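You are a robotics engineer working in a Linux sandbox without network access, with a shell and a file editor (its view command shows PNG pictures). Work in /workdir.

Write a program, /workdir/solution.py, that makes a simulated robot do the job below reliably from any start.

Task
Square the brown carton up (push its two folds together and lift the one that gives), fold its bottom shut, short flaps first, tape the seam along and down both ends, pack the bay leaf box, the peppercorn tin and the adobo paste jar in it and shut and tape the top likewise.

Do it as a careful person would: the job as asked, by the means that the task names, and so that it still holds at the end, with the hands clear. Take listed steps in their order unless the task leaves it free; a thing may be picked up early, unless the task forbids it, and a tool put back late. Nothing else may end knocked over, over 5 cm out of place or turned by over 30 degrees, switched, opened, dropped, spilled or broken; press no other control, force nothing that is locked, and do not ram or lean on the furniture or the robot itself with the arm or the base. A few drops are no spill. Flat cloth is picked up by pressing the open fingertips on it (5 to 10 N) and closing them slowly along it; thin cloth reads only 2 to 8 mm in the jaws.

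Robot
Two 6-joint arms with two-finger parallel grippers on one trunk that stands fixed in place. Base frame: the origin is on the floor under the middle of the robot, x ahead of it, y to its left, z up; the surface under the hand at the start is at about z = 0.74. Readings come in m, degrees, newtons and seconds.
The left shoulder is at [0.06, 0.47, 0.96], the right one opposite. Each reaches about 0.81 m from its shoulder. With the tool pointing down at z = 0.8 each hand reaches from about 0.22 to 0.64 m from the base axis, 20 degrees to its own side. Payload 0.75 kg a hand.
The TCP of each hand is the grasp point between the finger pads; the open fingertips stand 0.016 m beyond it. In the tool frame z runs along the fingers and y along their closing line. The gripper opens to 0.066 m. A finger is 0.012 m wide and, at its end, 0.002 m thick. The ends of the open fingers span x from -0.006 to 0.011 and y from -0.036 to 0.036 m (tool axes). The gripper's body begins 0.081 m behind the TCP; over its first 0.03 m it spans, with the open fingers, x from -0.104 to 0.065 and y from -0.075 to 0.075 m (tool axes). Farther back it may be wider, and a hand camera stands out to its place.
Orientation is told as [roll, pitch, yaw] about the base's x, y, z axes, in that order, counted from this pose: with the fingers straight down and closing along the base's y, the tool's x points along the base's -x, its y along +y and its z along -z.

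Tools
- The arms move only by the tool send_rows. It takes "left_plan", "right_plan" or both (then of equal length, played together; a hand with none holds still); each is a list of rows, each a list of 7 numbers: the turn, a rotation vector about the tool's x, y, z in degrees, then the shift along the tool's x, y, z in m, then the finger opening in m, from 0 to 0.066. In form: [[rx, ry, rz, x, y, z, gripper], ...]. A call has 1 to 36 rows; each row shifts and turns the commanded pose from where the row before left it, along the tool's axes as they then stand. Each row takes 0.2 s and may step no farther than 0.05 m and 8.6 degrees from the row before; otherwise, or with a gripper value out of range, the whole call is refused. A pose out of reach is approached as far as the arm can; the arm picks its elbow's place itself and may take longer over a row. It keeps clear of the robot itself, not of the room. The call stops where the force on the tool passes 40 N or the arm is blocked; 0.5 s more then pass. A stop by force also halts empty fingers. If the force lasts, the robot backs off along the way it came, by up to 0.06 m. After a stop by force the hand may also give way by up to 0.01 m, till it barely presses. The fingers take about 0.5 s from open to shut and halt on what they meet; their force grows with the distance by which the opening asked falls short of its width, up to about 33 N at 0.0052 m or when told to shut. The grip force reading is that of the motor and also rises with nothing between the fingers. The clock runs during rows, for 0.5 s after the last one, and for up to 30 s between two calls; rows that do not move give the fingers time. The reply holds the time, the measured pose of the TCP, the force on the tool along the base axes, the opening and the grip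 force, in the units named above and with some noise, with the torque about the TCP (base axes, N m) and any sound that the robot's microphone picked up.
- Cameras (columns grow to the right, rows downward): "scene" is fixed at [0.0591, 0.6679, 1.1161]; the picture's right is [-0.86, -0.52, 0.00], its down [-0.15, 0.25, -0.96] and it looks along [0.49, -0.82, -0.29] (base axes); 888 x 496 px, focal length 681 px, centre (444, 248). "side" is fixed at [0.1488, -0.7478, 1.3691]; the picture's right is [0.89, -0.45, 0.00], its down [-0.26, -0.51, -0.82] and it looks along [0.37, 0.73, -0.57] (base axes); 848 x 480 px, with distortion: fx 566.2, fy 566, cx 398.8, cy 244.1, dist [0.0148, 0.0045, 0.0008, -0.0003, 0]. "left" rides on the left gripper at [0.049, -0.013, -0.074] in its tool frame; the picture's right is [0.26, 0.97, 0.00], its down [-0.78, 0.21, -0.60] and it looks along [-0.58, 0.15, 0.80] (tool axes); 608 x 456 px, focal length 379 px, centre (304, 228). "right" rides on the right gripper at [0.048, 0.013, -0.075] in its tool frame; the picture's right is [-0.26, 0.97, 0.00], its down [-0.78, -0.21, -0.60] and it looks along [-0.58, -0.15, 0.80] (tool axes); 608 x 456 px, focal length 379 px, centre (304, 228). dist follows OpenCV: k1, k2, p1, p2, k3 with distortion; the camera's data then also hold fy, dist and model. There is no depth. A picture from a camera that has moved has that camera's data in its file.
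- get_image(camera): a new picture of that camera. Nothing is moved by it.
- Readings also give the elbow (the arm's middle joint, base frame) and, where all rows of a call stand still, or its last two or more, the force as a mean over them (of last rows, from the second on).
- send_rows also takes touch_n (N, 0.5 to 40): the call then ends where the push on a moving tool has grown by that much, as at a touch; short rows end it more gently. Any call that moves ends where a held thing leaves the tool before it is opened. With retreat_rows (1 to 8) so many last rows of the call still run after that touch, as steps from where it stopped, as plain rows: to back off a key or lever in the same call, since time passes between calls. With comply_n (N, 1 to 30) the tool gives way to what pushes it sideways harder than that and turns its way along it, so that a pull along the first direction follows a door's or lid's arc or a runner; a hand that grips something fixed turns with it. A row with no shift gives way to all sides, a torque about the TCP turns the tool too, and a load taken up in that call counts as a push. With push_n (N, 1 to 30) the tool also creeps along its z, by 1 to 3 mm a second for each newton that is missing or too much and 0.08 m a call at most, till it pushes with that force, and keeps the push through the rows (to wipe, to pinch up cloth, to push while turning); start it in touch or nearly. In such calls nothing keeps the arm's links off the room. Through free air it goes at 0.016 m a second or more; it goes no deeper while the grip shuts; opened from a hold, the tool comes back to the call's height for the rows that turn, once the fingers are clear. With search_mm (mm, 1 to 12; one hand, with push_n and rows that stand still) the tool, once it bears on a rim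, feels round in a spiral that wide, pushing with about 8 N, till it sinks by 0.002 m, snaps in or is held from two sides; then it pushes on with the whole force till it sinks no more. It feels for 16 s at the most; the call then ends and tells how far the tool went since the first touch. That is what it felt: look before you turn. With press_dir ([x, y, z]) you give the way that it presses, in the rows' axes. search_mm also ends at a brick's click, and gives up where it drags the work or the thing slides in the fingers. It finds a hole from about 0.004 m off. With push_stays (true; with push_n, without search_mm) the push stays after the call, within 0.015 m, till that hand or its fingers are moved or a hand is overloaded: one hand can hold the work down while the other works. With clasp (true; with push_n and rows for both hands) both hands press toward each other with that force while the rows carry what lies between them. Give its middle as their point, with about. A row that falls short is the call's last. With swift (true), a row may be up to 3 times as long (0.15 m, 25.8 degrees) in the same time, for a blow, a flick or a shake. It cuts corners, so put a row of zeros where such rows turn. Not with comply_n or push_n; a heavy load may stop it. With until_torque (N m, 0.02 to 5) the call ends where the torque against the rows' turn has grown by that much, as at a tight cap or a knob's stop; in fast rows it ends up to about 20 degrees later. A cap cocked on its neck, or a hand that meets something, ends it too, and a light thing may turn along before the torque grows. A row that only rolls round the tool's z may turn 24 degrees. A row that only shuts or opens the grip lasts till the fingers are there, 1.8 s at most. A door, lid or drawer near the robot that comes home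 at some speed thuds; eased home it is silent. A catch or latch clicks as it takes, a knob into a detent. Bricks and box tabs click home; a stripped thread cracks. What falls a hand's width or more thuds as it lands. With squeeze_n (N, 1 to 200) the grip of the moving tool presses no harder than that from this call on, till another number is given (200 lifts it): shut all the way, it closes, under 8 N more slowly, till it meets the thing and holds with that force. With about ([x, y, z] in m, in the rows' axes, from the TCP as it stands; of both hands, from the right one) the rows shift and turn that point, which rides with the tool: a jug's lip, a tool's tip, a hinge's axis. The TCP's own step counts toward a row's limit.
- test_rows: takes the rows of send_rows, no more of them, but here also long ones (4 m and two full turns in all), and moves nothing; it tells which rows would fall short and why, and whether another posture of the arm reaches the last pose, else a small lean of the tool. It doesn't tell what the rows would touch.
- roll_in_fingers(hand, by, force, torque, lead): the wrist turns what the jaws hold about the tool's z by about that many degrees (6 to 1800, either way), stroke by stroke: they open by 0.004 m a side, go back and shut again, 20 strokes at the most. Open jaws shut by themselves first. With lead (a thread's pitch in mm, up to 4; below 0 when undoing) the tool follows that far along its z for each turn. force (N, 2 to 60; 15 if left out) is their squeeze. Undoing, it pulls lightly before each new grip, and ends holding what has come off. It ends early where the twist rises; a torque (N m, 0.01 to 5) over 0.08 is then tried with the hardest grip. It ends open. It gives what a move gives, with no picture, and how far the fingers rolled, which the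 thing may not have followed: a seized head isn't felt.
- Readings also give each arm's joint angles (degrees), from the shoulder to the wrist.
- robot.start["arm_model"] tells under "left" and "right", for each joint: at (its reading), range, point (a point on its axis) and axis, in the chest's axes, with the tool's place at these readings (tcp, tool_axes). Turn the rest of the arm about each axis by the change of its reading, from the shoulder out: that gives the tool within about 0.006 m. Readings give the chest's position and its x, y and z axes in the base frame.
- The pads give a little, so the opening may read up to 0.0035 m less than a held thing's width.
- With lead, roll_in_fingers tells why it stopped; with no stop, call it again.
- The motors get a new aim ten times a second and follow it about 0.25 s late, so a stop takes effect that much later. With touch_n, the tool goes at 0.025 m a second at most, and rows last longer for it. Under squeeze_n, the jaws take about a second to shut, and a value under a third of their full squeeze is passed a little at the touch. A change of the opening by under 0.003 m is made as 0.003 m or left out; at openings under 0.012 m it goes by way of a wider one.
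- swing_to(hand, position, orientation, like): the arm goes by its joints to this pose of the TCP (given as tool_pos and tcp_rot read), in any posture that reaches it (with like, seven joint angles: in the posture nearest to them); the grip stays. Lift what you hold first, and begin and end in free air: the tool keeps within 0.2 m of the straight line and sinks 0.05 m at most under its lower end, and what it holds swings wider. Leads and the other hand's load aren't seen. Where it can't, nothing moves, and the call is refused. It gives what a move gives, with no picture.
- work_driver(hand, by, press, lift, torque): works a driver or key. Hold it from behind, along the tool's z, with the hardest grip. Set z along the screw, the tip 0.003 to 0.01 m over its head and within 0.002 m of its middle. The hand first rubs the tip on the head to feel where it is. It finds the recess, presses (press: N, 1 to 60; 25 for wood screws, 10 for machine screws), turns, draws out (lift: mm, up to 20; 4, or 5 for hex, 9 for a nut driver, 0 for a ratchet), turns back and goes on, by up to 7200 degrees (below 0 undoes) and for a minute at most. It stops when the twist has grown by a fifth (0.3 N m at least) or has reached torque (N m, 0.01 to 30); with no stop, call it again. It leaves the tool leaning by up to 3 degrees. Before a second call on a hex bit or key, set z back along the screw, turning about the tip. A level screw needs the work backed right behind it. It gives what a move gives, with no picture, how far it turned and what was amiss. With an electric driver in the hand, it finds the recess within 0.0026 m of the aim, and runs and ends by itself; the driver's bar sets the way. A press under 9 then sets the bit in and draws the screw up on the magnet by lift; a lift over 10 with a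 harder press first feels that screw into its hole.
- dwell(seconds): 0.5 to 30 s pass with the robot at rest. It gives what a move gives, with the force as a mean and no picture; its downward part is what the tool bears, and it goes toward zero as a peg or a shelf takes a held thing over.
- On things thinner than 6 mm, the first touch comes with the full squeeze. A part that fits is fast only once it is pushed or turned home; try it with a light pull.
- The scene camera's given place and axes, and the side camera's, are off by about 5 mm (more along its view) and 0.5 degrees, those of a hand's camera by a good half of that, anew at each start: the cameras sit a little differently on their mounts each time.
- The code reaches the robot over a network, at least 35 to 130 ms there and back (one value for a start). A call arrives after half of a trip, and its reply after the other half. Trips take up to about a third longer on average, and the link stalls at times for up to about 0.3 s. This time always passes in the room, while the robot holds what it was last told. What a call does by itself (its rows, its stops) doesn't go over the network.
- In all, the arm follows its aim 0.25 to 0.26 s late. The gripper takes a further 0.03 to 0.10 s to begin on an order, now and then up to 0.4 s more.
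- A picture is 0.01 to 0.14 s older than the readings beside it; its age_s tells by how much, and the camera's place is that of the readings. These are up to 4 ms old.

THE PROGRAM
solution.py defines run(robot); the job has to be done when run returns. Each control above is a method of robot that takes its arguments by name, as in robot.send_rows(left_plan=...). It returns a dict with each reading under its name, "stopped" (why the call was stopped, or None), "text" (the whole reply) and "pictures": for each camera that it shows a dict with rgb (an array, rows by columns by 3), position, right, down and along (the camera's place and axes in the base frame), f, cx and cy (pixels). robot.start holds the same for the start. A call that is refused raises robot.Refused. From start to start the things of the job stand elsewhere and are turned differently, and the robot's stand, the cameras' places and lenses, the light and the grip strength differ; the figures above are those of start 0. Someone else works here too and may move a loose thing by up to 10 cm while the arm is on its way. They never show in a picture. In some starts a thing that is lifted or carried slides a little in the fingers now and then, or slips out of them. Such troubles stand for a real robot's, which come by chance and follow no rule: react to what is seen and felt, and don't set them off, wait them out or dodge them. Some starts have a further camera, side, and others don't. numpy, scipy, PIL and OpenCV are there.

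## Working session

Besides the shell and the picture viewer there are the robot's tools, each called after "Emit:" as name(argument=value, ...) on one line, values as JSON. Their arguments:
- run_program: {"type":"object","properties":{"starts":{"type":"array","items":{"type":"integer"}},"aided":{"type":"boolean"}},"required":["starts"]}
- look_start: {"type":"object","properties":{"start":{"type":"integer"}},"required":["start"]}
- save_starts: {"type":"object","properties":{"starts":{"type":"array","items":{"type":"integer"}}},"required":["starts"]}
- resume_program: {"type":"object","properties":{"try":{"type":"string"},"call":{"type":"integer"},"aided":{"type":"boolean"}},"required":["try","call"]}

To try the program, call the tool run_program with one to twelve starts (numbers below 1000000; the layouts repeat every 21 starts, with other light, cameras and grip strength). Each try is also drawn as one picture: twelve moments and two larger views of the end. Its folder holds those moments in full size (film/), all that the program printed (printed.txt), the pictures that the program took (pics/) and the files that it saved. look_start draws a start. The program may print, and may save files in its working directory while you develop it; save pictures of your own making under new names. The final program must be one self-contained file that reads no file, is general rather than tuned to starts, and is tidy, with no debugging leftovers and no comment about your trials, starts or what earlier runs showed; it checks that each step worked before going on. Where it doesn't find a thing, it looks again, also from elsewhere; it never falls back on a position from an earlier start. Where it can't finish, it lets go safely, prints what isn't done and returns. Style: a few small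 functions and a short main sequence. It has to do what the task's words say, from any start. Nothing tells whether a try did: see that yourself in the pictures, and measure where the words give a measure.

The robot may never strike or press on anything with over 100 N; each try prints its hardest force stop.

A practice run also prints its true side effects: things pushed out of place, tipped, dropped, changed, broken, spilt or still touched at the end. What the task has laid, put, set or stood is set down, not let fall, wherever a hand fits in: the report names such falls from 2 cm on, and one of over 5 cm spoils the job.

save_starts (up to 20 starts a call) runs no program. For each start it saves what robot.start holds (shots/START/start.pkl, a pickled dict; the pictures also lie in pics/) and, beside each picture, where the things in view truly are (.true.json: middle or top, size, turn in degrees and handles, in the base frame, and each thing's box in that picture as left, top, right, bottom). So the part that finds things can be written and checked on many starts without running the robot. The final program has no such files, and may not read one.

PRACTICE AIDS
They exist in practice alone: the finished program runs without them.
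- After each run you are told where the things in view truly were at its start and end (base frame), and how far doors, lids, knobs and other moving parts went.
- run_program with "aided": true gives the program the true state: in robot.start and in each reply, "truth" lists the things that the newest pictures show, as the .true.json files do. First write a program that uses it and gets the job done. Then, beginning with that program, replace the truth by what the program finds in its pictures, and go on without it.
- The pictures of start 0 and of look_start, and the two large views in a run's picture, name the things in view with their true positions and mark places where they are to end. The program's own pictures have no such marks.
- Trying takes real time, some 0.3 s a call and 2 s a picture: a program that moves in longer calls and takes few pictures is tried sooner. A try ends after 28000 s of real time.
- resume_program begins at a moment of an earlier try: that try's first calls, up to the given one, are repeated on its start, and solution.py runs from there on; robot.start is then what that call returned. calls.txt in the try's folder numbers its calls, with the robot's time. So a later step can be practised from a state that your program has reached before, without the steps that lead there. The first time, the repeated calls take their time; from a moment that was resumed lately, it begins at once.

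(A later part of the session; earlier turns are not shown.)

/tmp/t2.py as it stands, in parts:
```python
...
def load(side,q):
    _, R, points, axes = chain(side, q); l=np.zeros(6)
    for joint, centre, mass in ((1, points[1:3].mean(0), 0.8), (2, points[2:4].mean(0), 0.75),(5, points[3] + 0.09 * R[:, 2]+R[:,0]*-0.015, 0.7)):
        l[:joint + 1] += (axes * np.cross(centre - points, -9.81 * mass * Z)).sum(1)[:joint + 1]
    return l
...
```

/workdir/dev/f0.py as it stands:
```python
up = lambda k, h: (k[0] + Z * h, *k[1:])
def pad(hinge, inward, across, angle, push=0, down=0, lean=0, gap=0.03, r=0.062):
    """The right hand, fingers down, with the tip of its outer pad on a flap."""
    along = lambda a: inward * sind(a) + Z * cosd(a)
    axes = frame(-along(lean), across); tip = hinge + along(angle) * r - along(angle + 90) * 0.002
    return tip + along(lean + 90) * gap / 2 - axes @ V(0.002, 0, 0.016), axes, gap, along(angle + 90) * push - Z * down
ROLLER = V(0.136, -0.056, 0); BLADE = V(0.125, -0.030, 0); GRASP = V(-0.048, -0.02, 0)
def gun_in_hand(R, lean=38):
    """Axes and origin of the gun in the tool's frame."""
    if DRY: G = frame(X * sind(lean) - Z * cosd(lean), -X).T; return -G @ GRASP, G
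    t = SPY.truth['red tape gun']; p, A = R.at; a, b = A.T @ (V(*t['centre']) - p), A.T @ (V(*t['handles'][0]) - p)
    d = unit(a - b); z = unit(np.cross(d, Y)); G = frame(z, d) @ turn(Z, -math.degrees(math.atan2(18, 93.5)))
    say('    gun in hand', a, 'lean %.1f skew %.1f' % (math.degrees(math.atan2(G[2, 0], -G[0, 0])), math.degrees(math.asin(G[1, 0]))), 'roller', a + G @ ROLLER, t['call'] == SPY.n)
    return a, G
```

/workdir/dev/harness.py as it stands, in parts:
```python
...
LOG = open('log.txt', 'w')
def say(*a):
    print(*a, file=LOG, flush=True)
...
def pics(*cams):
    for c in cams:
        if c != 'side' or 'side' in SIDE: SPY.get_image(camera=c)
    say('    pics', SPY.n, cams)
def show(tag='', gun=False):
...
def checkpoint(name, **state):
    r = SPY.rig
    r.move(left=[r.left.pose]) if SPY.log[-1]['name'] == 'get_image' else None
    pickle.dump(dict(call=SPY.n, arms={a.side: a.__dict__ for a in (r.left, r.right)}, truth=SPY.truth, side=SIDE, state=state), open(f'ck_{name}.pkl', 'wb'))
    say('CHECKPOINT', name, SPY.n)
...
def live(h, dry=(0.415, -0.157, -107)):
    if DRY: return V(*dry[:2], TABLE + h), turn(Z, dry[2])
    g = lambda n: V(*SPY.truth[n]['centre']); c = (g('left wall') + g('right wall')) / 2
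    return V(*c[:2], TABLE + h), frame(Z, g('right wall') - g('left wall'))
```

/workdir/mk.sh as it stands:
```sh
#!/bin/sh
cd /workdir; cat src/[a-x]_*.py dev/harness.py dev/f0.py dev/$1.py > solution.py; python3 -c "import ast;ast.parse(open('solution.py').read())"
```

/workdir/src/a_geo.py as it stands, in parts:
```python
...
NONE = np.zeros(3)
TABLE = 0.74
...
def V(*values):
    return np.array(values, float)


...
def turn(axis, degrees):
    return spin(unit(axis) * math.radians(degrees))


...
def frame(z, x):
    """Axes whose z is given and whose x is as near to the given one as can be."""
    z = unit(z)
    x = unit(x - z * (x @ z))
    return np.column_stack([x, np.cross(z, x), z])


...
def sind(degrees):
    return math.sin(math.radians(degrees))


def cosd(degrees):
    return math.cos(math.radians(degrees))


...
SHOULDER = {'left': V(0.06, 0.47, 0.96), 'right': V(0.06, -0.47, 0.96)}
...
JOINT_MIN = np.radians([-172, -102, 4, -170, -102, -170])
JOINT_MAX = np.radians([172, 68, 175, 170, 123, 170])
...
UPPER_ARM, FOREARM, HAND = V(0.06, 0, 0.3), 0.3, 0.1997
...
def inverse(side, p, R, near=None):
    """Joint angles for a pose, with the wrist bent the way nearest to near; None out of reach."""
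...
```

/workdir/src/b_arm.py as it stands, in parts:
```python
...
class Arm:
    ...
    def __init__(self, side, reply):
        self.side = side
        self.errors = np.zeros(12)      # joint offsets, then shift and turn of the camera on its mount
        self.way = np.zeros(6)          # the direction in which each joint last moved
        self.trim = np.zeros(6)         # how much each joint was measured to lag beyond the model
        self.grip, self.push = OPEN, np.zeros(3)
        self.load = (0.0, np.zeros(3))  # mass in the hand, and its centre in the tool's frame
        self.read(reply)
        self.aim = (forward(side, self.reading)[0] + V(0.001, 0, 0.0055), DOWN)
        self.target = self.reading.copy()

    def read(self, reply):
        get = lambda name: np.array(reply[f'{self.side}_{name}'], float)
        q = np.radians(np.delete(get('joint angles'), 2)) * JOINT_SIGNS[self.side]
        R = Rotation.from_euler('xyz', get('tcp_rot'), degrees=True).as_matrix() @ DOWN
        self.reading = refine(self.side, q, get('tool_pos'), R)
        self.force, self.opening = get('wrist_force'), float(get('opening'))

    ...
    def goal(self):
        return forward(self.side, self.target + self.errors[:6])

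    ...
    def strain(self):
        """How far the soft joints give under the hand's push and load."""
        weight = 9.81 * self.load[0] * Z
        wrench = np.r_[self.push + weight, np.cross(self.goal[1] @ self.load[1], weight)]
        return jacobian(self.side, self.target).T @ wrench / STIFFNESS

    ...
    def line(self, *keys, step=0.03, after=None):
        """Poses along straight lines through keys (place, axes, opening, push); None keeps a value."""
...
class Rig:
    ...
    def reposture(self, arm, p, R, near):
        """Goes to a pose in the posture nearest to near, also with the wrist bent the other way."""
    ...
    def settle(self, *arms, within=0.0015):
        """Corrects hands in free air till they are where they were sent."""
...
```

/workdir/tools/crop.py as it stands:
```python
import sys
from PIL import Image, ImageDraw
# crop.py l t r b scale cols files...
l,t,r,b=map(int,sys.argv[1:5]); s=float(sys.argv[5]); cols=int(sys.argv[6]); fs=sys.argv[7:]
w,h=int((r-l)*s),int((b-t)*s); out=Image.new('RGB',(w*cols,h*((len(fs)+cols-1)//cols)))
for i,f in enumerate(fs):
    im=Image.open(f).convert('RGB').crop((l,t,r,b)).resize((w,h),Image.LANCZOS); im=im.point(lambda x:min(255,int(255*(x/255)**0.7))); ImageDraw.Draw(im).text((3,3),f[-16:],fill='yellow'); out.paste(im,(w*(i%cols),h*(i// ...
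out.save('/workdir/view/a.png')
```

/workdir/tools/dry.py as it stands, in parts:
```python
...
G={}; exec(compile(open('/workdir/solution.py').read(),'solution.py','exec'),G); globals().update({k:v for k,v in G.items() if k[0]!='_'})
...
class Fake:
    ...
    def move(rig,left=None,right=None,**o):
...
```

View /workdir/view/a.png

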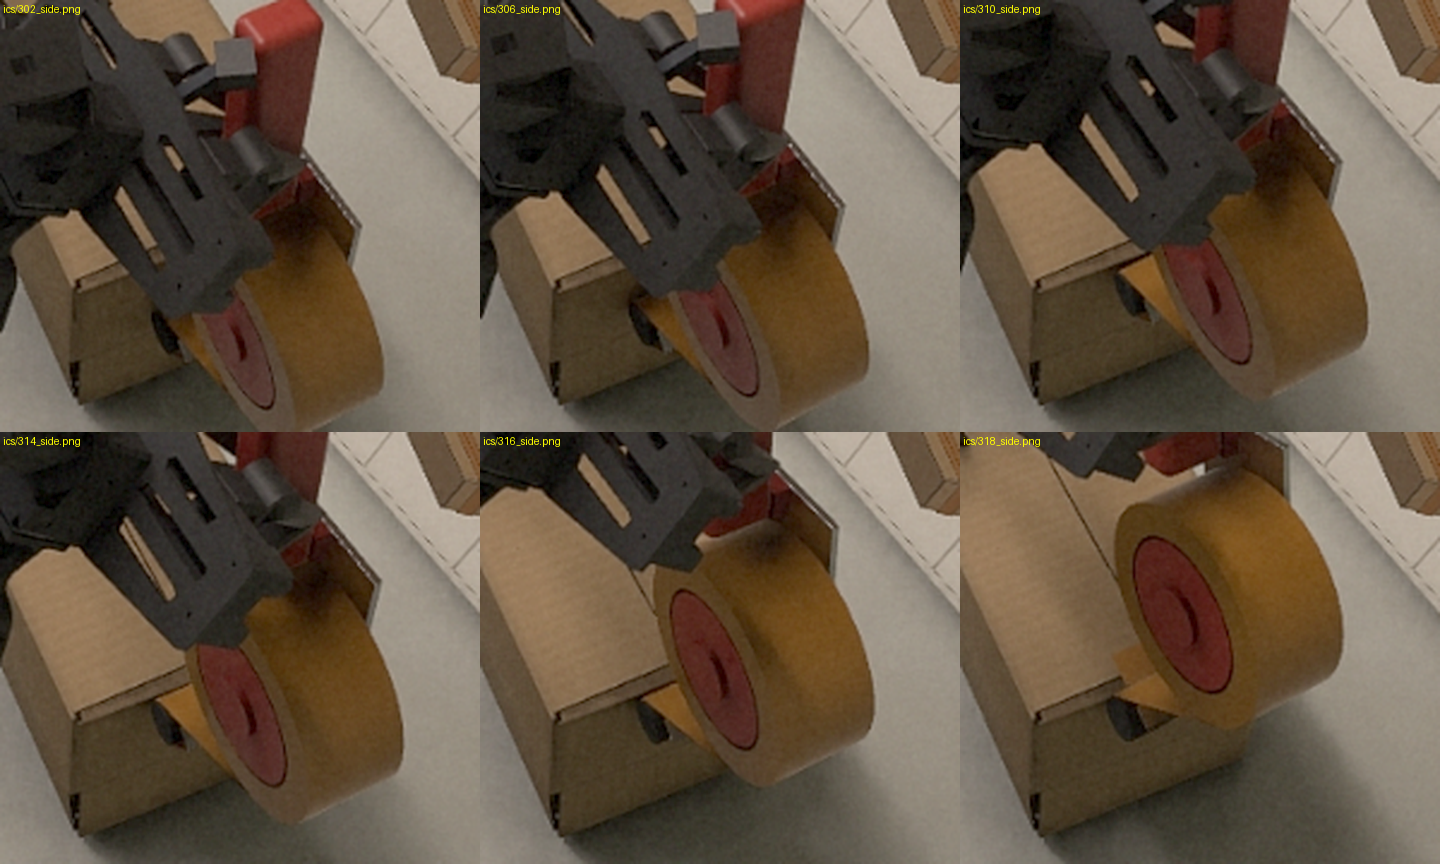

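```bash
cd /workdir && cat > dev/e17.py <<'EOF'
RESUME = ('043_start10', 'top')
def main(rig, L, R, rim, S):
    u, v = S[:, 0], S[:, 1]; W = lambda a, b, z: rim + S @ V(a, b, z); s = -u
    p = R.goal[0]
    rig.move(right=R.line((p + u * 0.06 + Z * 0.015, None, None, NONE), step=0.01)); pics('side'); show('back'); gun_in_hand(R, 41)
    rig.move(right=R.line((p + u * 0.06 + Z * 0.06,), step=0.01)); pics('side', 'right'); show('up'); gun_in_hand(R, 41)
    rig.move(right=R.line((p + u * 0.12 + Z * 0.1,), step=0.01)); pics('side', 'right'); show('up'); gun_in_hand(R, 41)
    say(SPY.truth.keys()); say(SPY.truth['red tape gun'])
EOF
./mk.sh e17 && python3 tools/dry.py 10; python3 tools/crop.py 200 200 520 456 3 1 runs/043_start10/pics/321_right.png
```

```text
10 {'name': 'red tape gun', 'centre': [0.395, -0.32, 1.07], 'size': [0.307, 0.125, 0.058], 'yaw': -107.0, 'tilt': 83, 'foot_top_z': [0.902, 1.238], 'hand 5.5
```

View /workdir/view/a.png

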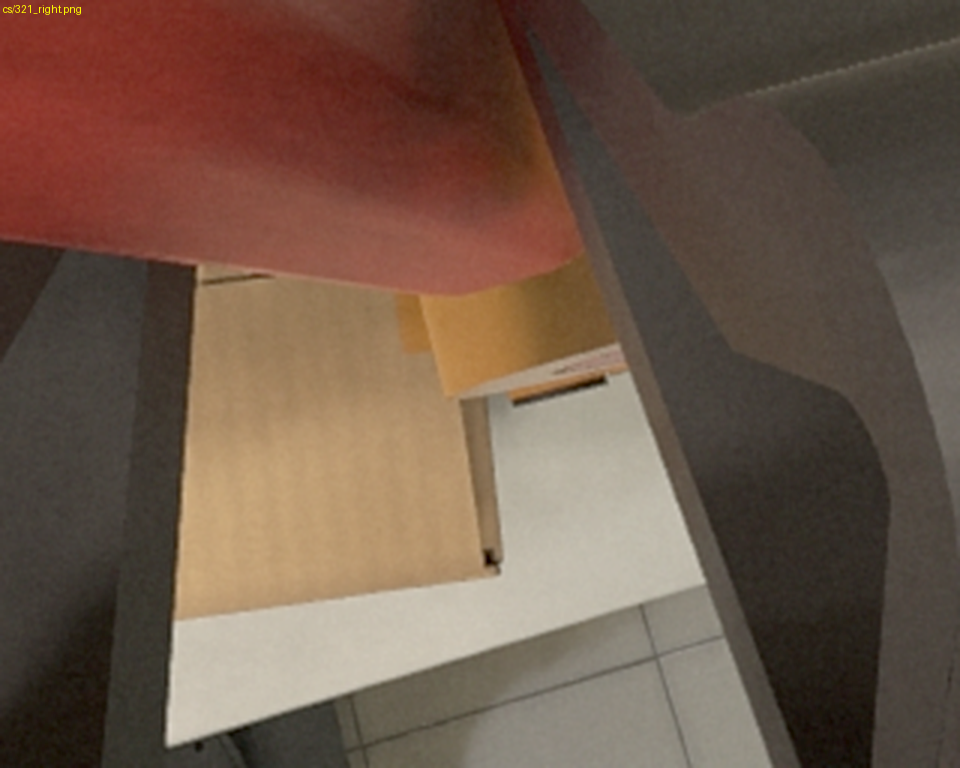

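Emit:
resume_program(try="043_start10", call=271, aided=true)

```text
start 10: the program ran to its end; ended at 407 s after 8 calls; force stops 0; side effects: parcel back bottom is still touched; parcel front bottom is still touched; parcel gun is still touched; picture: runs/044_start10/film.png
truly, at the start (base frame, m): brown carton middle [0.423, -0.038, 0.742], turned -91.0 degrees; bay leaf box middle [0.579, 0.196, 0.762], turned -166.0 degrees; brown carton inside top [0.379, -0.037, 0.818], turned -91.0 degrees; peppercorn tin middle [0.565, 0.275, 0.764], turned -170.0 degrees; adobo paste jar middle [0.55, 0.353, 0.764], turned -170.0 degrees; pink tray middle [0.565, 0.275, 0.747], turned -170.0 degrees; brown carton left bottom flap middle [0.339, -0.001, 0.748], turned to 0.0 degrees (shut 90.0, open 0.0); brown carton front bottom flap middle [0.335, -0.036, 0.742], turned to 0.0 degrees (shut 90.0, open 0.0); brown carton left wall middle [0.424, -0.003, 0.748], turned to 2.0 degrees (shut 90.0, open 0.0); brown carton back bottom flap middle [0.332, -0.186, 0.751], turned to 0.0 degrees (shut 90.0, open 0.0); brown carton right bottom flap middle [0.335, -0.221, 0.744], turned to -0.0 degrees (shut 90.0, open 0.0); brown carton back wall middle [0.421, -0.188, 0.751], turned to 178.0 degrees (shut 90.0, open 0.0); brown carton left top flap middle [0.509, -0.004, 0.748], turned to 0.0 degrees (shut 90.0, open 0.0); brown carton right wall middle [0.42, -0.223, 0.744], turned to 2.0 degrees (shut 90.0, open 0.0); brown carton front top flap middle [0.512, -0.039, 0.742], turned to 0.0 degrees (shut 90.0, open 0.0); brown carton back top flap middle [0.51, -0.189, 0.751], turned to 0.0 degrees (shut 90.0, open 0.0)
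truly, at the end (base frame, m): brown carton middle [0.329, -0.195, 0.866], turned -98.0 degrees; bay leaf box middle [0.579, 0.196, 0.762], turned -166.0 degrees; brown carton inside top [0.405, -0.205, 0.911], turned -98.0 degrees; peppercorn tin middle [0.565, 0.275, 0.764], turned -170.0 degrees; adobo paste jar middle [0.55, 0.353, 0.764], turned -170.0 degrees; brown carton left bottom flap middle [0.414, -0.135, 0.913], turned to 90.0 degrees (shut 90.0, open 0.0); brown carton left wall middle [0.421, -0.098, 0.866], turned to 87.4 degrees (shut 90.0, open 0.0); red tape gun middle [0.372, -0.41, 1.167], turned -131.0 degrees; brown carton front bottom flap middle [0.367, -0.2, 0.917], turned to 90.3 degrees (shut 90.0, open 0.0); brown carton back bottom flap middle [0.443, -0.217, 0.917], turned to 90.3 degrees (shut 90.0, open 0.0); brown carton back wall middle [0.48, -0.223, 0.866], turned to 92.6 degrees (shut 90.0, open 0.0); brown carton left top flap middle [0.421, -0.098, 0.781], turned to 0.0 degrees (shut 90.0, open 0.0); brown carton right bottom flap middle [0.396, -0.282, 0.913], turned to 90.0 degrees (shut 90.0, open 0.0); brown carton front top flap middle [0.332, -0.195, 0.778], turned to 4.0 degrees (shut 90.0, open 0.0); brown carton back top flap middle [0.481, -0.223, 0.778], turned to -0.1 degrees (shut 90.0, open 0.0); brown carton right wall middle [0.389, -0.319, 0.866], turned to 87.4 degrees (shut 90.0, open 0.0)
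truly, parts that move: brown carton left bottom flap turns from 90 (shut) to 0 (open) degrees: 0 at the start, 0 to 90 on the way, 90 at the end; brown carton front bottom flap turns from 90 (shut) to 0 (open) degrees: 0 at the start, 0 to 90.3 on the way, 90.3 at the end; brown carton left wall turns from 90 (shut) to 0 (open) degrees: 2 at the start, 2 to 87.4 on the way, 87.4 at the end; brown carton back bottom flap turns from 90 (shut) to 0 (open) degrees: 0 at the start, 0 to 90.3 on the way, 90.3 at the end; brown carton right bottom flap turns from 90 (shut) to 0 (open) degrees: -0 at the start, -0 to 90 on the way, 90 at the end; brown carton back wall turns from 90 (shut) to 0 (open) degrees: 178 at the start, 92.6 to 178 on the way, 92.6 at the end; brown carton left top flap turns from 90 (shut) to 0 (open) degrees: 0 at the start, 0 to 0 on the way, 0 at the end; brown carton right wall turns from 90 (shut) to 0 (open) degrees: 2 at the start, 2 to 87.4 on the way, 87.4 at the end
```

```bash
cd /workdir && ./lg '' 330 | grep -v pics; python3 tools/crop.py 360 260 600 480 2.2 3 $(ls runs/044_start10/pics/*side.png | tail -3)
```

```text
runs/044_start10
[273] back t=403 l:e20/9/0 F1/6/16 o66 r:e1/1/-1 F5/8/1 o22 w 87.4 b 90/90/90/90 t 0/-0/4/-0 329/-195/866 -98/90
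    gun in hand [-0.0534  0.0203  0.0358] lean 37.9 skew -0.9 roller [-0.1599 -0.0379  0.1188] True
[276] up t=404 l:e20/9/0 F1/6/15 o66 r:e-0/0/-1 F-4/-5/-12 o22 w 87.4 b 90/90/90/90 t 0/-0/4/-0 329/-195/866 -98/90
    gun in hand [-0.0531  0.0204  0.0363] lean 38.2 skew -0.7 roller [-0.1594 -0.0372  0.12  ] True
    call 277 heard: snap
[279] up t=407 l:e20/9/0 F0/6/16 o66 r:e-0/0/-1 F1/2/-10 o22 w 87.4 b 90/90/90/90 t 0/-0/4/-0 329/-195/866 -98/90
    gun in hand [-0.0542  0.0208  0.036 ] lean 37.6 skew -0.5 roller [-0.1615 -0.0365  0.1187] True
dict_keys(['brown carton', 'bay leaf box', 'inside', 'peppercorn tin', 'adobo paste jar', 'pink tray', 'left bottom flap', 'front bottom flap', 'left wall', 'back bottom flap', 'right bottom flap', 'back wall', 'left top flap', 'right wall', 'front top flap', 'back top flap', 'right top flap', 'red tape gun', 'leaflet'])
{'name': 'red tape gun', 'centre': [0.372, -0.41, 1.167], 'size': [0.307, 0.125, 0.058], 'yaw': -131.0, 'tilt': 86, 'foot_top_z': [1.007, 1.328], 'handles': [[0.382, -0.384, 1.259]], 'call': 279}
```

View /workdir/view/a.png

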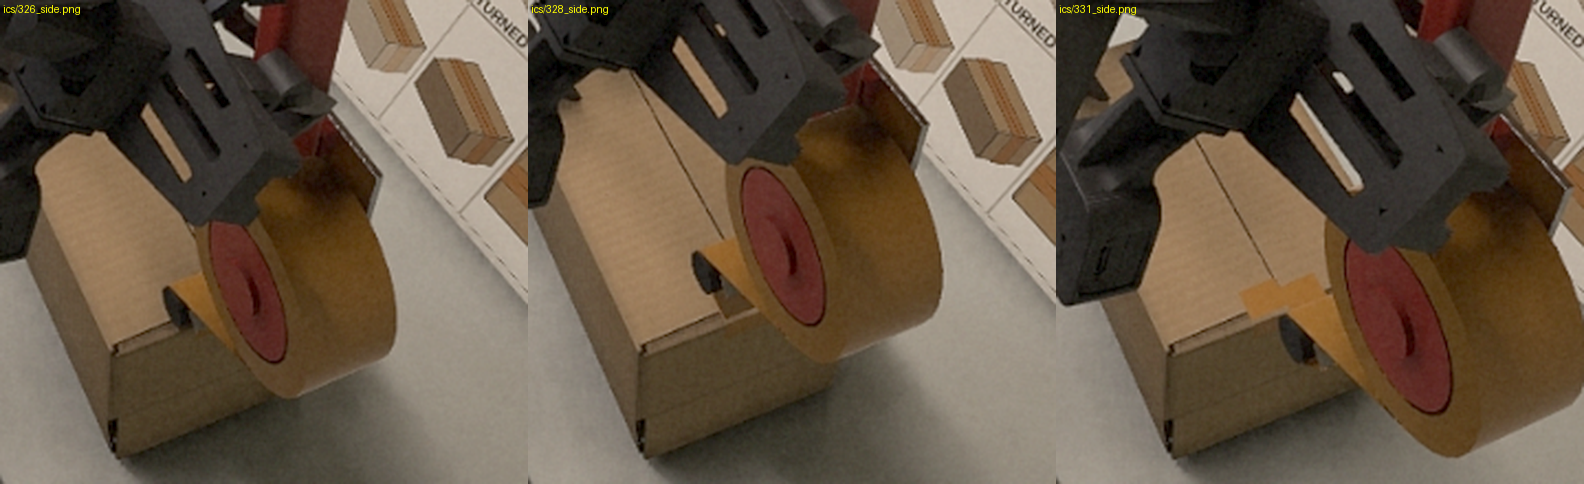

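```bash
cd /workdir && sed -i 's/^ROLLER = V(0.136, -0.056, 0)/ROLLER = V(0.141, -0.0505, 0)/' dev/f0.py && cat >> dev/f0.py <<'EOF'
class Taper:
    def __init__(t, rig, rim, S):
        t.rig, t.rim, t.S = rig, rim, S; t.u, t.v = S[:, 0], S[:, 1]; t.s = -t.u; t.see()
    def see(t):
        pics('side'); t.a0, t.G = gun_in_hand(t.rig.right, 41)
    def k(t, a, z, phi, F=NONE, b=0):
        Q = frame(np.cross(Z, t.s), t.s * cosd(phi) + Z * sind(phi)); A = Q @ t.G.T
        return t.rim + t.S @ V(a, b, z) - A @ (t.a0 + t.G @ ROLLER), A, 0, F
    def rep(t, tag):
        global LOG
        R = t.rig.right; keep = LOG; LOG = open('/dev/null', 'w'); pics('side'); a1, G1 = gun_in_hand(R, 41); p, A = R.at
        rim1, S1 = live(t.rim[2] - TABLE, (0.405, -0.208, -98)); LOG = keep; x = S1.T @ A @ G1[:, 0]; show(tag)
        say('      roller', (S1.T @ (p + A @ (a1 + G1 @ ROLLER) - rim1) * 1000).round(), 'phi %.0f side %.0f' % (math.degrees(math.atan2(x[2], -x[0])), math.degrees(math.asin(x[1]))),
            'lean %.0f skew %.0f' % (math.degrees(math.atan2(G1[2, 0], -G1[0, 0])), math.degrees(math.asin(G1[1, 0]))), 'box', rim1[:2])
EOF
cat > dev/e18.py <<'EOF'
RESUME = ('043_start10', 'wall')
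def main(rig, L, R, rim, S):
    T = Taper(rig, rim, S); k, rep, s = T.k, T.rep, T.s
    for phi, F in ((-70, 6), (-45, 6), (-25, 6), (-45, 11)):
        rig.move(right=R.line(k(0.145, -0.045, phi), step=0.02)); rig.settle(R); T.see()
        rig.move(right=R.line(k(0.132, -0.045, phi), k(0.1255, -0.045, phi, s * F), step=0.005)); rep(f'press {phi} {F}')
        rig.move(right=R.line(k(0.1255, -0.03, phi, s * F + Z), step=0.004)); rep('up')
        rig.move(right=R.line(k(0.1255, -0.012, phi, s * F + Z), step=0.004)); rep('up')
        rig.move(right=R.line(k(0.145, -0.012, phi), step=0.006)); rep('off')
EOF
./mk.sh e18 && python3 tools/dry.py 10 v | awk 'NR%6==1'
```

```text
   unreachable right [ 0.3731 -0.4442  1.0392] span 0.257
  File "solution.py", line 189, in solve
```

```bash
cd /workdir && cat > tools/gunreach.py <<'EOF'
exec(open('/workdir/src/a_geo.py').read())
np.set_printoptions(precision=3, suppress=True, linewidth=170)
ROLLER = V(0.141, -0.0505, 0)
def hand(p, s, phi, lean=40, gx=-0.05):
    Q = frame(np.cross(Z, s), s * cosd(phi) + Z * sind(phi)); Rg = frame(X * sind(lean) - Z * cosd(lean), -X)
    return p + Q @ (V(gx, -0.02, 0) - ROLLER), Q @ Rg
def raw(side, p, R, s):
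    global JOINT_MIN, JOINT_MAX
    a, b = JOINT_MIN, JOINT_MAX; JOINT_MIN, JOINT_MAX = a * 0 - 9, b * 0 + 9
    q = inverse(side, p, R, V(0, 0, 1.5, 0, s * 30, 0)); JOINT_MIN, JOINT_MAX = a, b
    return q
if __name__ == '__main__':
  import sys
  for C, yaw, top in eval(sys.argv[1]):
        u = turn(Z, yaw) @ X; s = -u; print(C, yaw, top)
        for a, z, phi in eval(sys.argv[2]):
            p, R = hand(V(*C, TABLE + top + z) + u * a, s, phi); w = p - R[:, 2] * HAND; q = raw('right', p, R, 1)
            print('   ', a, phi, 'wrist', w, 'span %.3f' % np.linalg.norm(w - SHOULDER['right']), None if q is None else np.degrees(q).round())
EOF
python3 tools/gunreach.py "[((.405,-.208),-98,.177),((.42,-.16),-108,.177)]" "[(.13,-.045,p) for p in (-95,-80,-70,-60,-45,-25)]+[(-.1,.012,-100),(-.13,-.04,-110),(-.13,-.04,-138)]"
```

```text
(0.405, -0.208) -98 0.177
    0.13 -95 wrist [ 0.235 -0.318  1.193] span 0.329 [  41.  -23.  126.  -50.   54. -111.]
    0.13 -80 wrist [ 0.224 -0.4    1.181] span 0.284 [  23.  -34.  135.  -33.   34. -124.]
    0.13 -70 wrist [ 0.216 -0.452  1.162] span 0.256 [   7.  -37.  141.    3.   23. -158.]
    0.13 -60 wrist [ 0.21  -0.5    1.133] span 0.231 [-11. -36. 147.  54.  27. 151.]
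    0.13 -45 wrist [ 0.201 -0.56   1.076] span 0.204 [-33. -25. 152.  86.  47. 116.]
    0.13 -25 wrist [ 0.193 -0.615  0.979] span 0.198 [-47.   4. 153.  96.  70.  94.]
    -0.1 -100 wrist [ 0.271 -0.063  1.249] span 0.542 [  63.   20.   64.  -50.   85. -114.]
    -0.13 -110 wrist [0.283 0.022 1.188] span 0.586 [  66.   41.   41.  -53.   94. -122.]
    -0.13 -138 wrist [0.302 0.157 1.113] span 0.689 None
(0.42, -0.16) -108 0.177
    0.13 -95 wrist [ 0.234 -0.239  1.193] span 0.371 [ 53. -12. 116. -52.  70. -95.]
    0.13 -80 wrist [ 0.208 -0.318  1.181] span 0.307 [ 46. -26. 131. -52.  54. -88.]
    0.13 -70 wrist [ 0.192 -0.368  1.162] span 0.262 [ 38. -35. 140. -50.  42. -86.]
    0.13 -60 wrist [ 0.177 -0.413  1.133] span 0.217 [ 26. -42. 149. -45.  25. -89.]
    0.13 -45 wrist [ 0.158 -0.472  1.076] span 0.152 [ -1. -45. 162. -90. -12. -44.]
    0.13 -25 wrist [ 0.141 -0.524  0.979] span 0.099 None
    -0.1 -100 wrist [0.313 0.007 1.249] span 0.612 None
    -0.13 -110 wrist [0.34  0.088 1.188] span 0.664 None
    -0.13 -138 wrist [0.382 0.217 1.113] span 0.774 None
```

```bash
cd /workdir && cat > dev/e18.py <<'EOF'
RESUME = ('043_start10', 'wall')
def main(rig, L, R, rim, S):
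    T = Taper(rig, rim, S); k, rep, s = T.k, T.rep, T.s
    for phi, F in ((-78, 6), (-55, 6), (-35, 6), (-35, 11)):
        if phi == -55:
            rig.move(right=R.line(k(0.18, 0.0, -78), step=0.02)); rig.reposture(R, *k(0.18, 0.0, -55)[:2], np.radians([-11, -36, 147, 60, 30, 140])); rep('swung'); T.see()
        rig.move(right=R.line(k(0.145, -0.045, phi), step=0.02)); rig.settle(R); T.see()
        rig.move(right=R.line(k(0.132, -0.045, phi), k(0.1255, -0.045, phi, s * F), step=0.005)); rep(f'press {phi} {F}')
        rig.move(right=R.line(k(0.1255, -0.03, phi, s * F + Z), step=0.004)); rep('up')
        rig.move(right=R.line(k(0.1255, -0.012, phi, s * F + Z), step=0.004)); rep('up')
        rig.move(right=R.line(k(0.145, -0.012, phi), step=0.006)); rep('off')
EOF
./mk.sh e18 && python3 tools/dry.py 10 v | awk 'NR%6==1'; tail -1 /tmp/dry_start10/log.txt
```

```text
248 627 r span 0.314 wx 0.22 wz 1.18 126>137 -48>-19 53>30 -115>-140 min|j5| 30 jump 12
262 627 r span 0.253 wx 0.21 wz 1.12 139>147 61>69 52>38 138>132 min|j5| 38 jump 5
274 628 r span 0.206 wx 0.20 wz 1.03 151>153 89>93 62>59 104>104 min|j5| 59 jump 1
286 629 r span 0.204 wx 0.20 wz 1.03 153>152 93>90 59>59 104>109 min|j5| 59 jump 1
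      roller [145.   1. -12.] phi -35 side -0 lean 41 skew 0 box [ 0.405 -0.208]
```

Emit:
resume_program(try="043_start10", call=247, aided=true)

```text
start 10: the program ran to its end; ended at 396 s after 13 calls; force stops 0; side effects: parcel back bottom is still touched; parcel front bottom is still touched; parcel gun is still touched; picture: runs/045_start10/film.png
truly, at the start (base frame, m): brown carton middle [0.423, -0.038, 0.742], turned -91.0 degrees; bay leaf box middle [0.579, 0.196, 0.762], turned -166.0 degrees; brown carton inside top [0.379, -0.037, 0.818], turned -91.0 degrees; peppercorn tin middle [0.565, 0.275, 0.764], turned -170.0 degrees; adobo paste jar middle [0.55, 0.353, 0.764], turned -170.0 degrees; pink tray middle [0.565, 0.275, 0.747], turned -170.0 degrees; brown carton left bottom flap middle [0.339, -0.001, 0.748], turned to 0.0 degrees (shut 90.0, open 0.0); brown carton front bottom flap middle [0.335, -0.036, 0.742], turned to 0.0 degrees (shut 90.0, open 0.0); brown carton left wall middle [0.424, -0.003, 0.748], turned to 2.0 degrees (shut 90.0, open 0.0); brown carton back bottom flap middle [0.332, -0.186, 0.751], turned to 0.0 degrees (shut 90.0, open 0.0); brown carton right bottom flap middle [0.335, -0.221, 0.744], turned to -0.0 degrees (shut 90.0, open 0.0); brown carton back wall middle [0.421, -0.188, 0.751], turned to 178.0 degrees (shut 90.0, open 0.0); brown carton left top flap middle [0.509, -0.004, 0.748], turned to 0.0 degrees (shut 90.0, open 0.0); brown carton right wall middle [0.42, -0.223, 0.744], turned to 2.0 degrees (shut 90.0, open 0.0); brown carton front top flap middle [0.512, -0.039, 0.742], turned to 0.0 degrees (shut 90.0, open 0.0); brown carton back top flap middle [0.51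, -0.189, 0.751], turned to 0.0 degrees (shut 90.0, open 0.0)
truly, at the end (base frame, m): brown carton middle [0.329, -0.195, 0.866], turned -98.0 degrees; bay leaf box middle [0.579, 0.196, 0.762], turned -166.0 degrees; brown carton inside top [0.405, -0.205, 0.911], turned -98.0 degrees; peppercorn tin middle [0.565, 0.275, 0.764], turned -170.0 degrees; adobo paste jar middle [0.55, 0.353, 0.764], turned -170.0 degrees; brown carton left bottom flap middle [0.413, -0.135, 0.913], turned to 90.0 degrees (shut 90.0, open 0.0); brown carton left wall middle [0.421, -0.098, 0.866], turned to 87.4 degrees (shut 90.0, open 0.0); red tape gun middle [0.37, -0.464, 1.044], turned 82.0 degrees; brown carton front bottom flap middle [0.367, -0.2, 0.917], turned to 90.3 degrees (shut 90.0, open 0.0); brown carton back bottom flap middle [0.443, -0.217, 0.917], turned to 90.3 degrees (shut 90.0, open 0.0); brown carton back wall middle [0.48, -0.223, 0.866], turned to 92.6 degrees (shut 90.0, open 0.0); brown carton left top flap middle [0.421, -0.098, 0.781], turned to 0.0 degrees (shut 90.0, open 0.0); brown carton front top flap middle [0.332, -0.195, 0.778], turned to 4.1 degrees (shut 90.0, open 0.0); brown carton back top flap middle [0.481, -0.223, 0.778], turned to -0.1 degrees (shut 90.0, open 0.0); brown carton right wall middle [0.389, -0.319, 0.866], turned to 87.4 degrees (shut 90.0, open 0.0); brown carton right top flap middle [0.389, -0.319, 0.781], turned to -0.0 degrees (shut 90.0, open 0.0)
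truly, parts that move: brown carton left bottom flap turns from 90 (shut) to 0 (open) degrees: 0 at the start, 0 to 90 on the way, 90 at the end; brown carton front bottom flap turns from 90 (shut) to 0 (open) degrees: 0 at the start, 0 to 90.3 on the way, 90.3 at the end; brown carton left wall turns from 90 (shut) to 0 (open) degrees: 2 at the start, 2 to 87.4 on the way, 87.4 at the end; brown carton back bottom flap turns from 90 (shut) to 0 (open) degrees: 0 at the start, 0 to 90.3 on the way, 90.3 at the end; brown carton right bottom flap turns from 90 (shut) to 0 (open) degrees: -0 at the start, -0 to 90 on the way, 90 at the end; brown carton back wall turns from 90 (shut) to 0 (open) degrees: 178 at the start, 92.6 to 178 on the way, 92.6 at the end; brown carton left top flap turns from 90 (shut) to 0 (open) degrees: 0 at the start, 0 to 0 on the way, 0 at the end; brown carton right wall turns from 90 (shut) to 0 (open) degrees: 2 at the start, 2 to 87.4 on the way, 87.4 at the end
ot, name)(**kw); s.n += 1; s.note(name, kw, rep); return rep
           ~~~~~~~~~~~~^^
Refused: it found no way there; nothing moved
```

```bash
cd /workdir && ./lg '' 150 | grep -v -e pics -e 'gun in' | sed -e 's/l:e[^r]*r:/r:/' -e 's/ b 90.*//'; python3 tools/crop.py 360 260 600 480 2 3 $(ls $(ls -d runs/*|tail -1)/pics/*side.png | tail -21 | sed -n '1p;8p;10p;13p;15p;21p')
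```

```text
runs/045_start10
[252] press -78 6 t=390 r:e-1/4/-0 F-6/-5/-10 o22 w 87.4
      roller [127.  -2. -48.] phi -80 side -0 lean 41 skew -1 box [ 0.405  -0.2085]
[254] up t=391 r:e-1/6/-3 F1/-0/-11 o22 w 87.4
      roller [125.  -4. -36.] phi -80 side -1 lean 41 skew -1 box [ 0.405  -0.2085]
[256] up t=393 r:e-2/6/-1 F2/-1/-11 o22 w 87.4
      roller [125.  -4. -16.] phi -80 side -0 lean 41 skew -1 box [ 0.405  -0.2085]
[258] off t=395 r:e0/2/1 F8/4/-1 o22 w 87.4
      roller [145.   2. -12.] phi -78 side 0 lean 41 skew -1 box [ 0.405  -0.2085]
Traceback (most recent call last):
  File "solution.py", line 578, in run
    try: main(rig, rig.left, rig.right, **(ck['state'] if ck else {}))
         ~~~~^^^^^^^^^^^^^^^^^^^^^^^^^^^^^^^^^^^^^^^^^^^^^^^^^^^^^^^^^
  File "solution.py", line 626, in main
    rig.move(right=R.line(k(0.18, 0.0, -78), step=0.02)); rig.reposture(R, *k(0.18, 0.0, -55)[:2], np.radians([-11, -36, 147, 60, 30, 140])); rep('swu
                                                          ~~~~~~~~~~~~~^^^^^^^^^^^^^^^^^^^^^^^^^^^^^^^^^^^^^^^^^^^^^^^^^^^^^^^^^^^^^^^^^^^^^
  File "solution.py", line 271, in reposture
    reply = self.robot.swing_to(
  File "solution.py", line 548, in call
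    rep = getattr(s.robot, name)(**kw); s.n += 1; s.note(name, kw, rep); return rep
Refused: it found no way there; nothing moved
```

View /workdir/view/a.png

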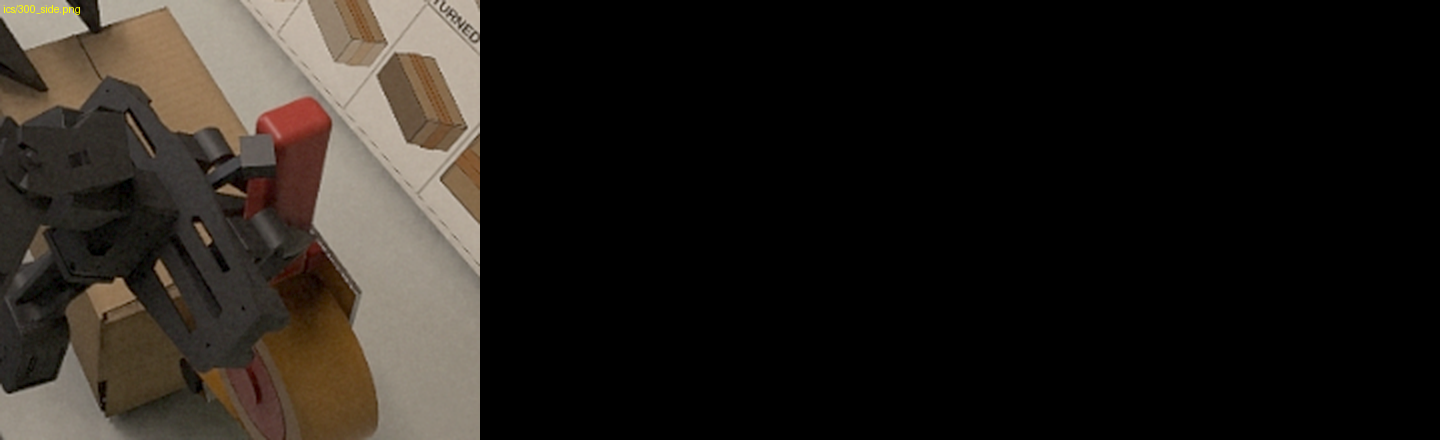

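```bash
cd /workdir && python3 - <<'EOF'
s=open('src/b_arm.py').read()
s=s.replace("""        self.load = (0.0, np.zeros(3))  # mass in the hand, and its centre in the tool's frame
""","""        self.load = (0.0, np.zeros(3))  # mass in the hand, and its centre in the tool's frame
        self.lever = np.zeros(3)        # where the push acts, in the tool's frame
""")
s=s.replace("""        weight = 9.81 * self.load[0] * Z
        wrench = np.r_[self.push + weight, np.cross(self.goal[1] @ self.load[1], weight)]
""","""        weight, R = 9.81 * self.load[0] * Z, self.goal[1]
        wrench = np.r_[self.push + weight, np.cross(R @ self.load[1], weight) + np.cross(R @ self.lever, self.push)]
""")
open('src/b_arm.py','w').write(s)
s=open('dev/f0.py').read()
s=s.replace("t.a0, t.G = gun_in_hand(t.rig.right, 41)\n","t.a0, t.G = gun_in_hand(t.rig.right, 41); t.rig.right.lever = t.a0 + t.G @ ROLLER\n")
open('dev/f0.py','w').write(s)
EOF
cat > dev/e18.py <<'EOF'
RESUME = ('043_start10', 'wall')
def main(rig, L, R, rim, S):
    T = Taper(rig, rim, S); k, rep, s = T.k, T.rep, T.s
    for phi, F in ((-92, 4), (-92, 7), (-92, 10), (-80, 13)):
        rig.move(right=R.line(k(0.145, -0.045, phi), step=0.02)); rig.settle(R); T.see()
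        rig.move(right=R.line(k(0.132, -0.045, phi), k(0.1255, -0.045, phi, s * F), step=0.005)); rep(f'press {phi} {F}')
        rig.move(right=R.line(k(0.1255, -0.018, phi, s * F + Z), step=0.004)); rep('up')
        rig.move(right=R.line(k(0.145, -0.018, phi), step=0.006))
    rig.move(right=R.line(k(0.145, 0.03, -95), k(0.105, 0.03, -95), step=0.02)); rig.settle(R); T.see()
    checkpoint('over', rim=rim, S=S)
    for a, F in ((0.085, 2), (0.06, 4), (0.035, 6), (0.01, 9)):
        rig.move(right=R.line(k(a + 0.02, 0.014, -95, -Z * F), k(a, 0.014, -95, s - Z * F), step=0.005)); rep(f'top {a} {F}')
EOF
./mk.sh e18 && python3 tools/dry.py 10 v | awk 'NR%6==1'; tail -1 /tmp/dry_start10/log.txt
```

```text
248 626 r span 0.314 wx 0.23 wz 1.19 126>129 -48>-45 53>48 -115>-117 min|j5| 48 jump 4
259 628 r span 0.343 wx 0.24 wz 1.20 127>122 -47>-44 50>54 -113>-118 min|j5| 50 jump 1
269 626 r span 0.316 wx 0.22 wz 1.18 124>136 -42>-25 52>33 -122>-134 min|j5| 33 jump 8
279 633 r span 0.397 wx 0.24 wz 1.25 109>109 -44>-45 66>65 -121>-116 min|j5| 64 jump 1
      roller [10.  0. 14.] phi -95 side 0 lean 41 skew 0 box [ 0.405 -0.208]
```

Emit:
resume_program(try="043_start10", call=247, aided=true)

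```text
start 10: the program ran to its end; ended at 430 s after 49 calls; force stops 0; side effects: parcel back bottom is still touched; parcel front bottom is still touched; parcel gun is still touched; picture: runs/046_start10/film.png
truly, at the start (base frame, m): brown carton middle [0.423, -0.038, 0.742], turned -91.0 degrees; bay leaf box middle [0.579, 0.196, 0.762], turned -166.0 degrees; brown carton inside top [0.379, -0.037, 0.818], turned -91.0 degrees; peppercorn tin middle [0.565, 0.275, 0.764], turned -170.0 degrees; adobo paste jar middle [0.55, 0.353, 0.764], turned -170.0 degrees; pink tray middle [0.565, 0.275, 0.747], turned -170.0 degrees; brown carton left bottom flap middle [0.339, -0.001, 0.748], turned to 0.0 degrees (shut 90.0, open 0.0); brown carton front bottom flap middle [0.335, -0.036, 0.742], turned to 0.0 degrees (shut 90.0, open 0.0); brown carton left wall middle [0.424, -0.003, 0.748], turned to 2.0 degrees (shut 90.0, open 0.0); brown carton back bottom flap middle [0.332, -0.186, 0.751], turned to 0.0 degrees (shut 90.0, open 0.0); brown carton right bottom flap middle [0.335, -0.221, 0.744], turned to -0.0 degrees (shut 90.0, open 0.0); brown carton back wall middle [0.421, -0.188, 0.751], turned to 178.0 degrees (shut 90.0, open 0.0); brown carton left top flap middle [0.509, -0.004, 0.748], turned to 0.0 degrees (shut 90.0, open 0.0); brown carton right wall middle [0.42, -0.223, 0.744], turned to 2.0 degrees (shut 90.0, open 0.0); brown carton front top flap middle [0.512, -0.039, 0.742], turned to 0.0 degrees (shut 90.0, open 0.0); brown carton back top flap middle [0.51, -0.189, 0.751], turned to 0.0 degrees (shut 90.0, open 0.0)
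truly, at the end (base frame, m): brown carton middle [0.329, -0.195, 0.866], turned -98.0 degrees; bay leaf box middle [0.579, 0.196, 0.762], turned -166.0 degrees; brown carton inside top [0.405, -0.206, 0.911], turned -98.0 degrees; peppercorn tin middle [0.565, 0.275, 0.764], turned -170.0 degrees; adobo paste jar middle [0.55, 0.353, 0.764], turned -170.0 degrees; brown carton left bottom flap middle [0.413, -0.136, 0.913], turned to 90.0 degrees (shut 90.0, open 0.0); brown carton left wall middle [0.42, -0.098, 0.866], turned to 87.4 degrees (shut 90.0, open 0.0); brown carton front bottom flap middle [0.367, -0.2, 0.917], turned to 90.3 degrees (shut 90.0, open 0.0); red tape gun middle [0.403, -0.259, 1.077], turned -96.0 degrees; brown carton back bottom flap middle [0.442, -0.217, 0.917], turned to 90.3 degrees (shut 90.0, open 0.0); brown carton back wall middle [0.48, -0.223, 0.866], turned to 92.6 degrees (shut 90.0, open 0.0); brown carton left top flap middle [0.42, -0.098, 0.781], turned to 0.0 degrees (shut 90.0, open 0.0); brown carton right bottom flap middle [0.396, -0.282, 0.913], turned to 90.0 degrees (shut 90.0, open 0.0); brown carton front top flap middle [0.332, -0.195, 0.778], turned to 4.1 degrees (shut 90.0, open 0.0); brown carton back top flap middle [0.48, -0.223, 0.778], turned to -0.1 degrees (shut 90.0, open 0.0); brown carton right wall middle [0.389, -0.32, 0.866], turned to 87.4 degrees (shut 90.0, open 0.0)
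truly, parts that move: brown carton left bottom flap turns from 90 (shut) to 0 (open) degrees: 0 at the start, 0 to 90 on the way, 90 at the end; brown carton front bottom flap turns from 90 (shut) to 0 (open) degrees: 0 at the start, 0 to 90.3 on the way, 90.3 at the end; brown carton left wall turns from 90 (shut) to 0 (open) degrees: 2 at the start, 2 to 87.4 on the way, 87.4 at the end; brown carton back bottom flap turns from 90 (shut) to 0 (open) degrees: 0 at the start, 0 to 90.3 on the way, 90.3 at the end; brown carton right bottom flap turns from 90 (shut) to 0 (open) degrees: -0 at the start, -0 to 90 on the way, 90 at the end; brown carton back wall turns from 90 (shut) to 0 (open) degrees: 178 at the start, 92.6 to 178 on the way, 92.6 at the end; brown carton left top flap turns from 90 (shut) to 0 (open) degrees: 0 at the start, 0 to 0 on the way, 0 at the end; brown carton right wall turns from 90 (shut) to 0 (open) degrees: 2 at the start, 2 to 87.4 on the way, 87.4 at the end
```

```bash
cd /workdir && ./lg '' 150 | grep -v -e pics -e 'gun in' | sed -e 's/l:e[^r]*r:/r:/' -e 's/ b 90.*//'; python3 tools/crop.py 340 240 580 480 2 3 $(ls $(ls -d runs/*|tail -1)/pics/*side.png | tail -6)
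```

```text
runs/046_start10
[255] press -92 4 t=392 r:e-1/1/2 F-5/-8/-10 o22 w 87.4
      roller [126.   1. -44.] phi -93 side -0 lean 41 skew 0 box [ 0.405  -0.2085]
[257] up t=394 r:e-1/2/-1 F1/-2/-12 o22 w 87.4
      roller [127.   1. -20.] phi -93 side 0 lean 41 skew 1 box [ 0.405  -0.2085]
    call 262 heard: rip
[263] press -92 7 t=399 r:e-1/2/-1 F-7/-9/-8 o22 w 87.4
      roller [124.   0. -46.] phi -93 side 0 lean 41 skew 2 box [ 0.405  -0.2085]
    call 264 heard: rip
[265] up t=401 r:e-2/5/-3 F-0/-3/-12 o22 w 87.4
      roller [126.  -0. -22.] phi -94 side 0 lean 42 skew 3 box [ 0.405  -0.2085]
    call 267 heard: snap
    call 272 heard: rip
[273] press -92 10 t=408 r:e-2/5/5 F-6/-11/-9 o23 w 87.4
      roller [124.   2. -41.] phi -93 side 1 lean 42 skew 4 box [ 0.405  -0.2085]
    call 274 heard: rip
[275] up t=410 r:e-3/8/0 F0/-4/-12 o23 w 87.4
      roller [123.   2. -19.] phi -94 side 1 lean 43 skew 6 box [ 0.405  -0.2085]
    call 277 heard: snap
    call 280 heard: rip
[281] press -80 13 t=416 r:e-2/6/1 F-6/-7/-7 o23 w 87.4
      roller [126.   1. -48.] phi -82 side 1 lean 44 skew 7 box [ 0.405 -0.209]
    call 282 heard: rip
[283] up t=418 r:e-2/8/-3 F0/-4/-11 o24 w 87.4
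      roller [123.  -3. -23.] phi -82 side -1 lean 43 skew 7 box [ 0.405 -0.209]
CHECKPOINT over 288
    call 289 heard: rip
[290] top 0.085 2 t=425 r:e1/-1/0 F-6/-6/-7 o22 w 87.4
      roller [85.  3. 14.] phi -95 side 0 lean 44 skew 0 box [ 0.405 -0.209]
    call 291 heard: rip
[292] top 0.06 4 t=426 r:e3/-0/0 F-4/-7/-4 o22 w 87.4
      roller [57.  3. 14.] phi -94 side -0 lean 43 skew -0 box [ 0.4045 -0.209 ]
    call 293 heard: rip
[294] top 0.035 6 t=428 r:e3/-1/0 F-5/-7/-2 o22 w 87.4
      roller [36.  5. 14.] phi -96 side 0 lean 44 skew 0 box [ 0.4045 -0.209 ]
    call 295 heard: rip
[296] top 0.01 9 t=430 r:e4/-2/1 F-4/-8/4 o22 w 87.4
      roller [15.  4. 14.] phi -96 side -0 lean 43 skew 1 box [ 0.4045 -0.209 ]
```

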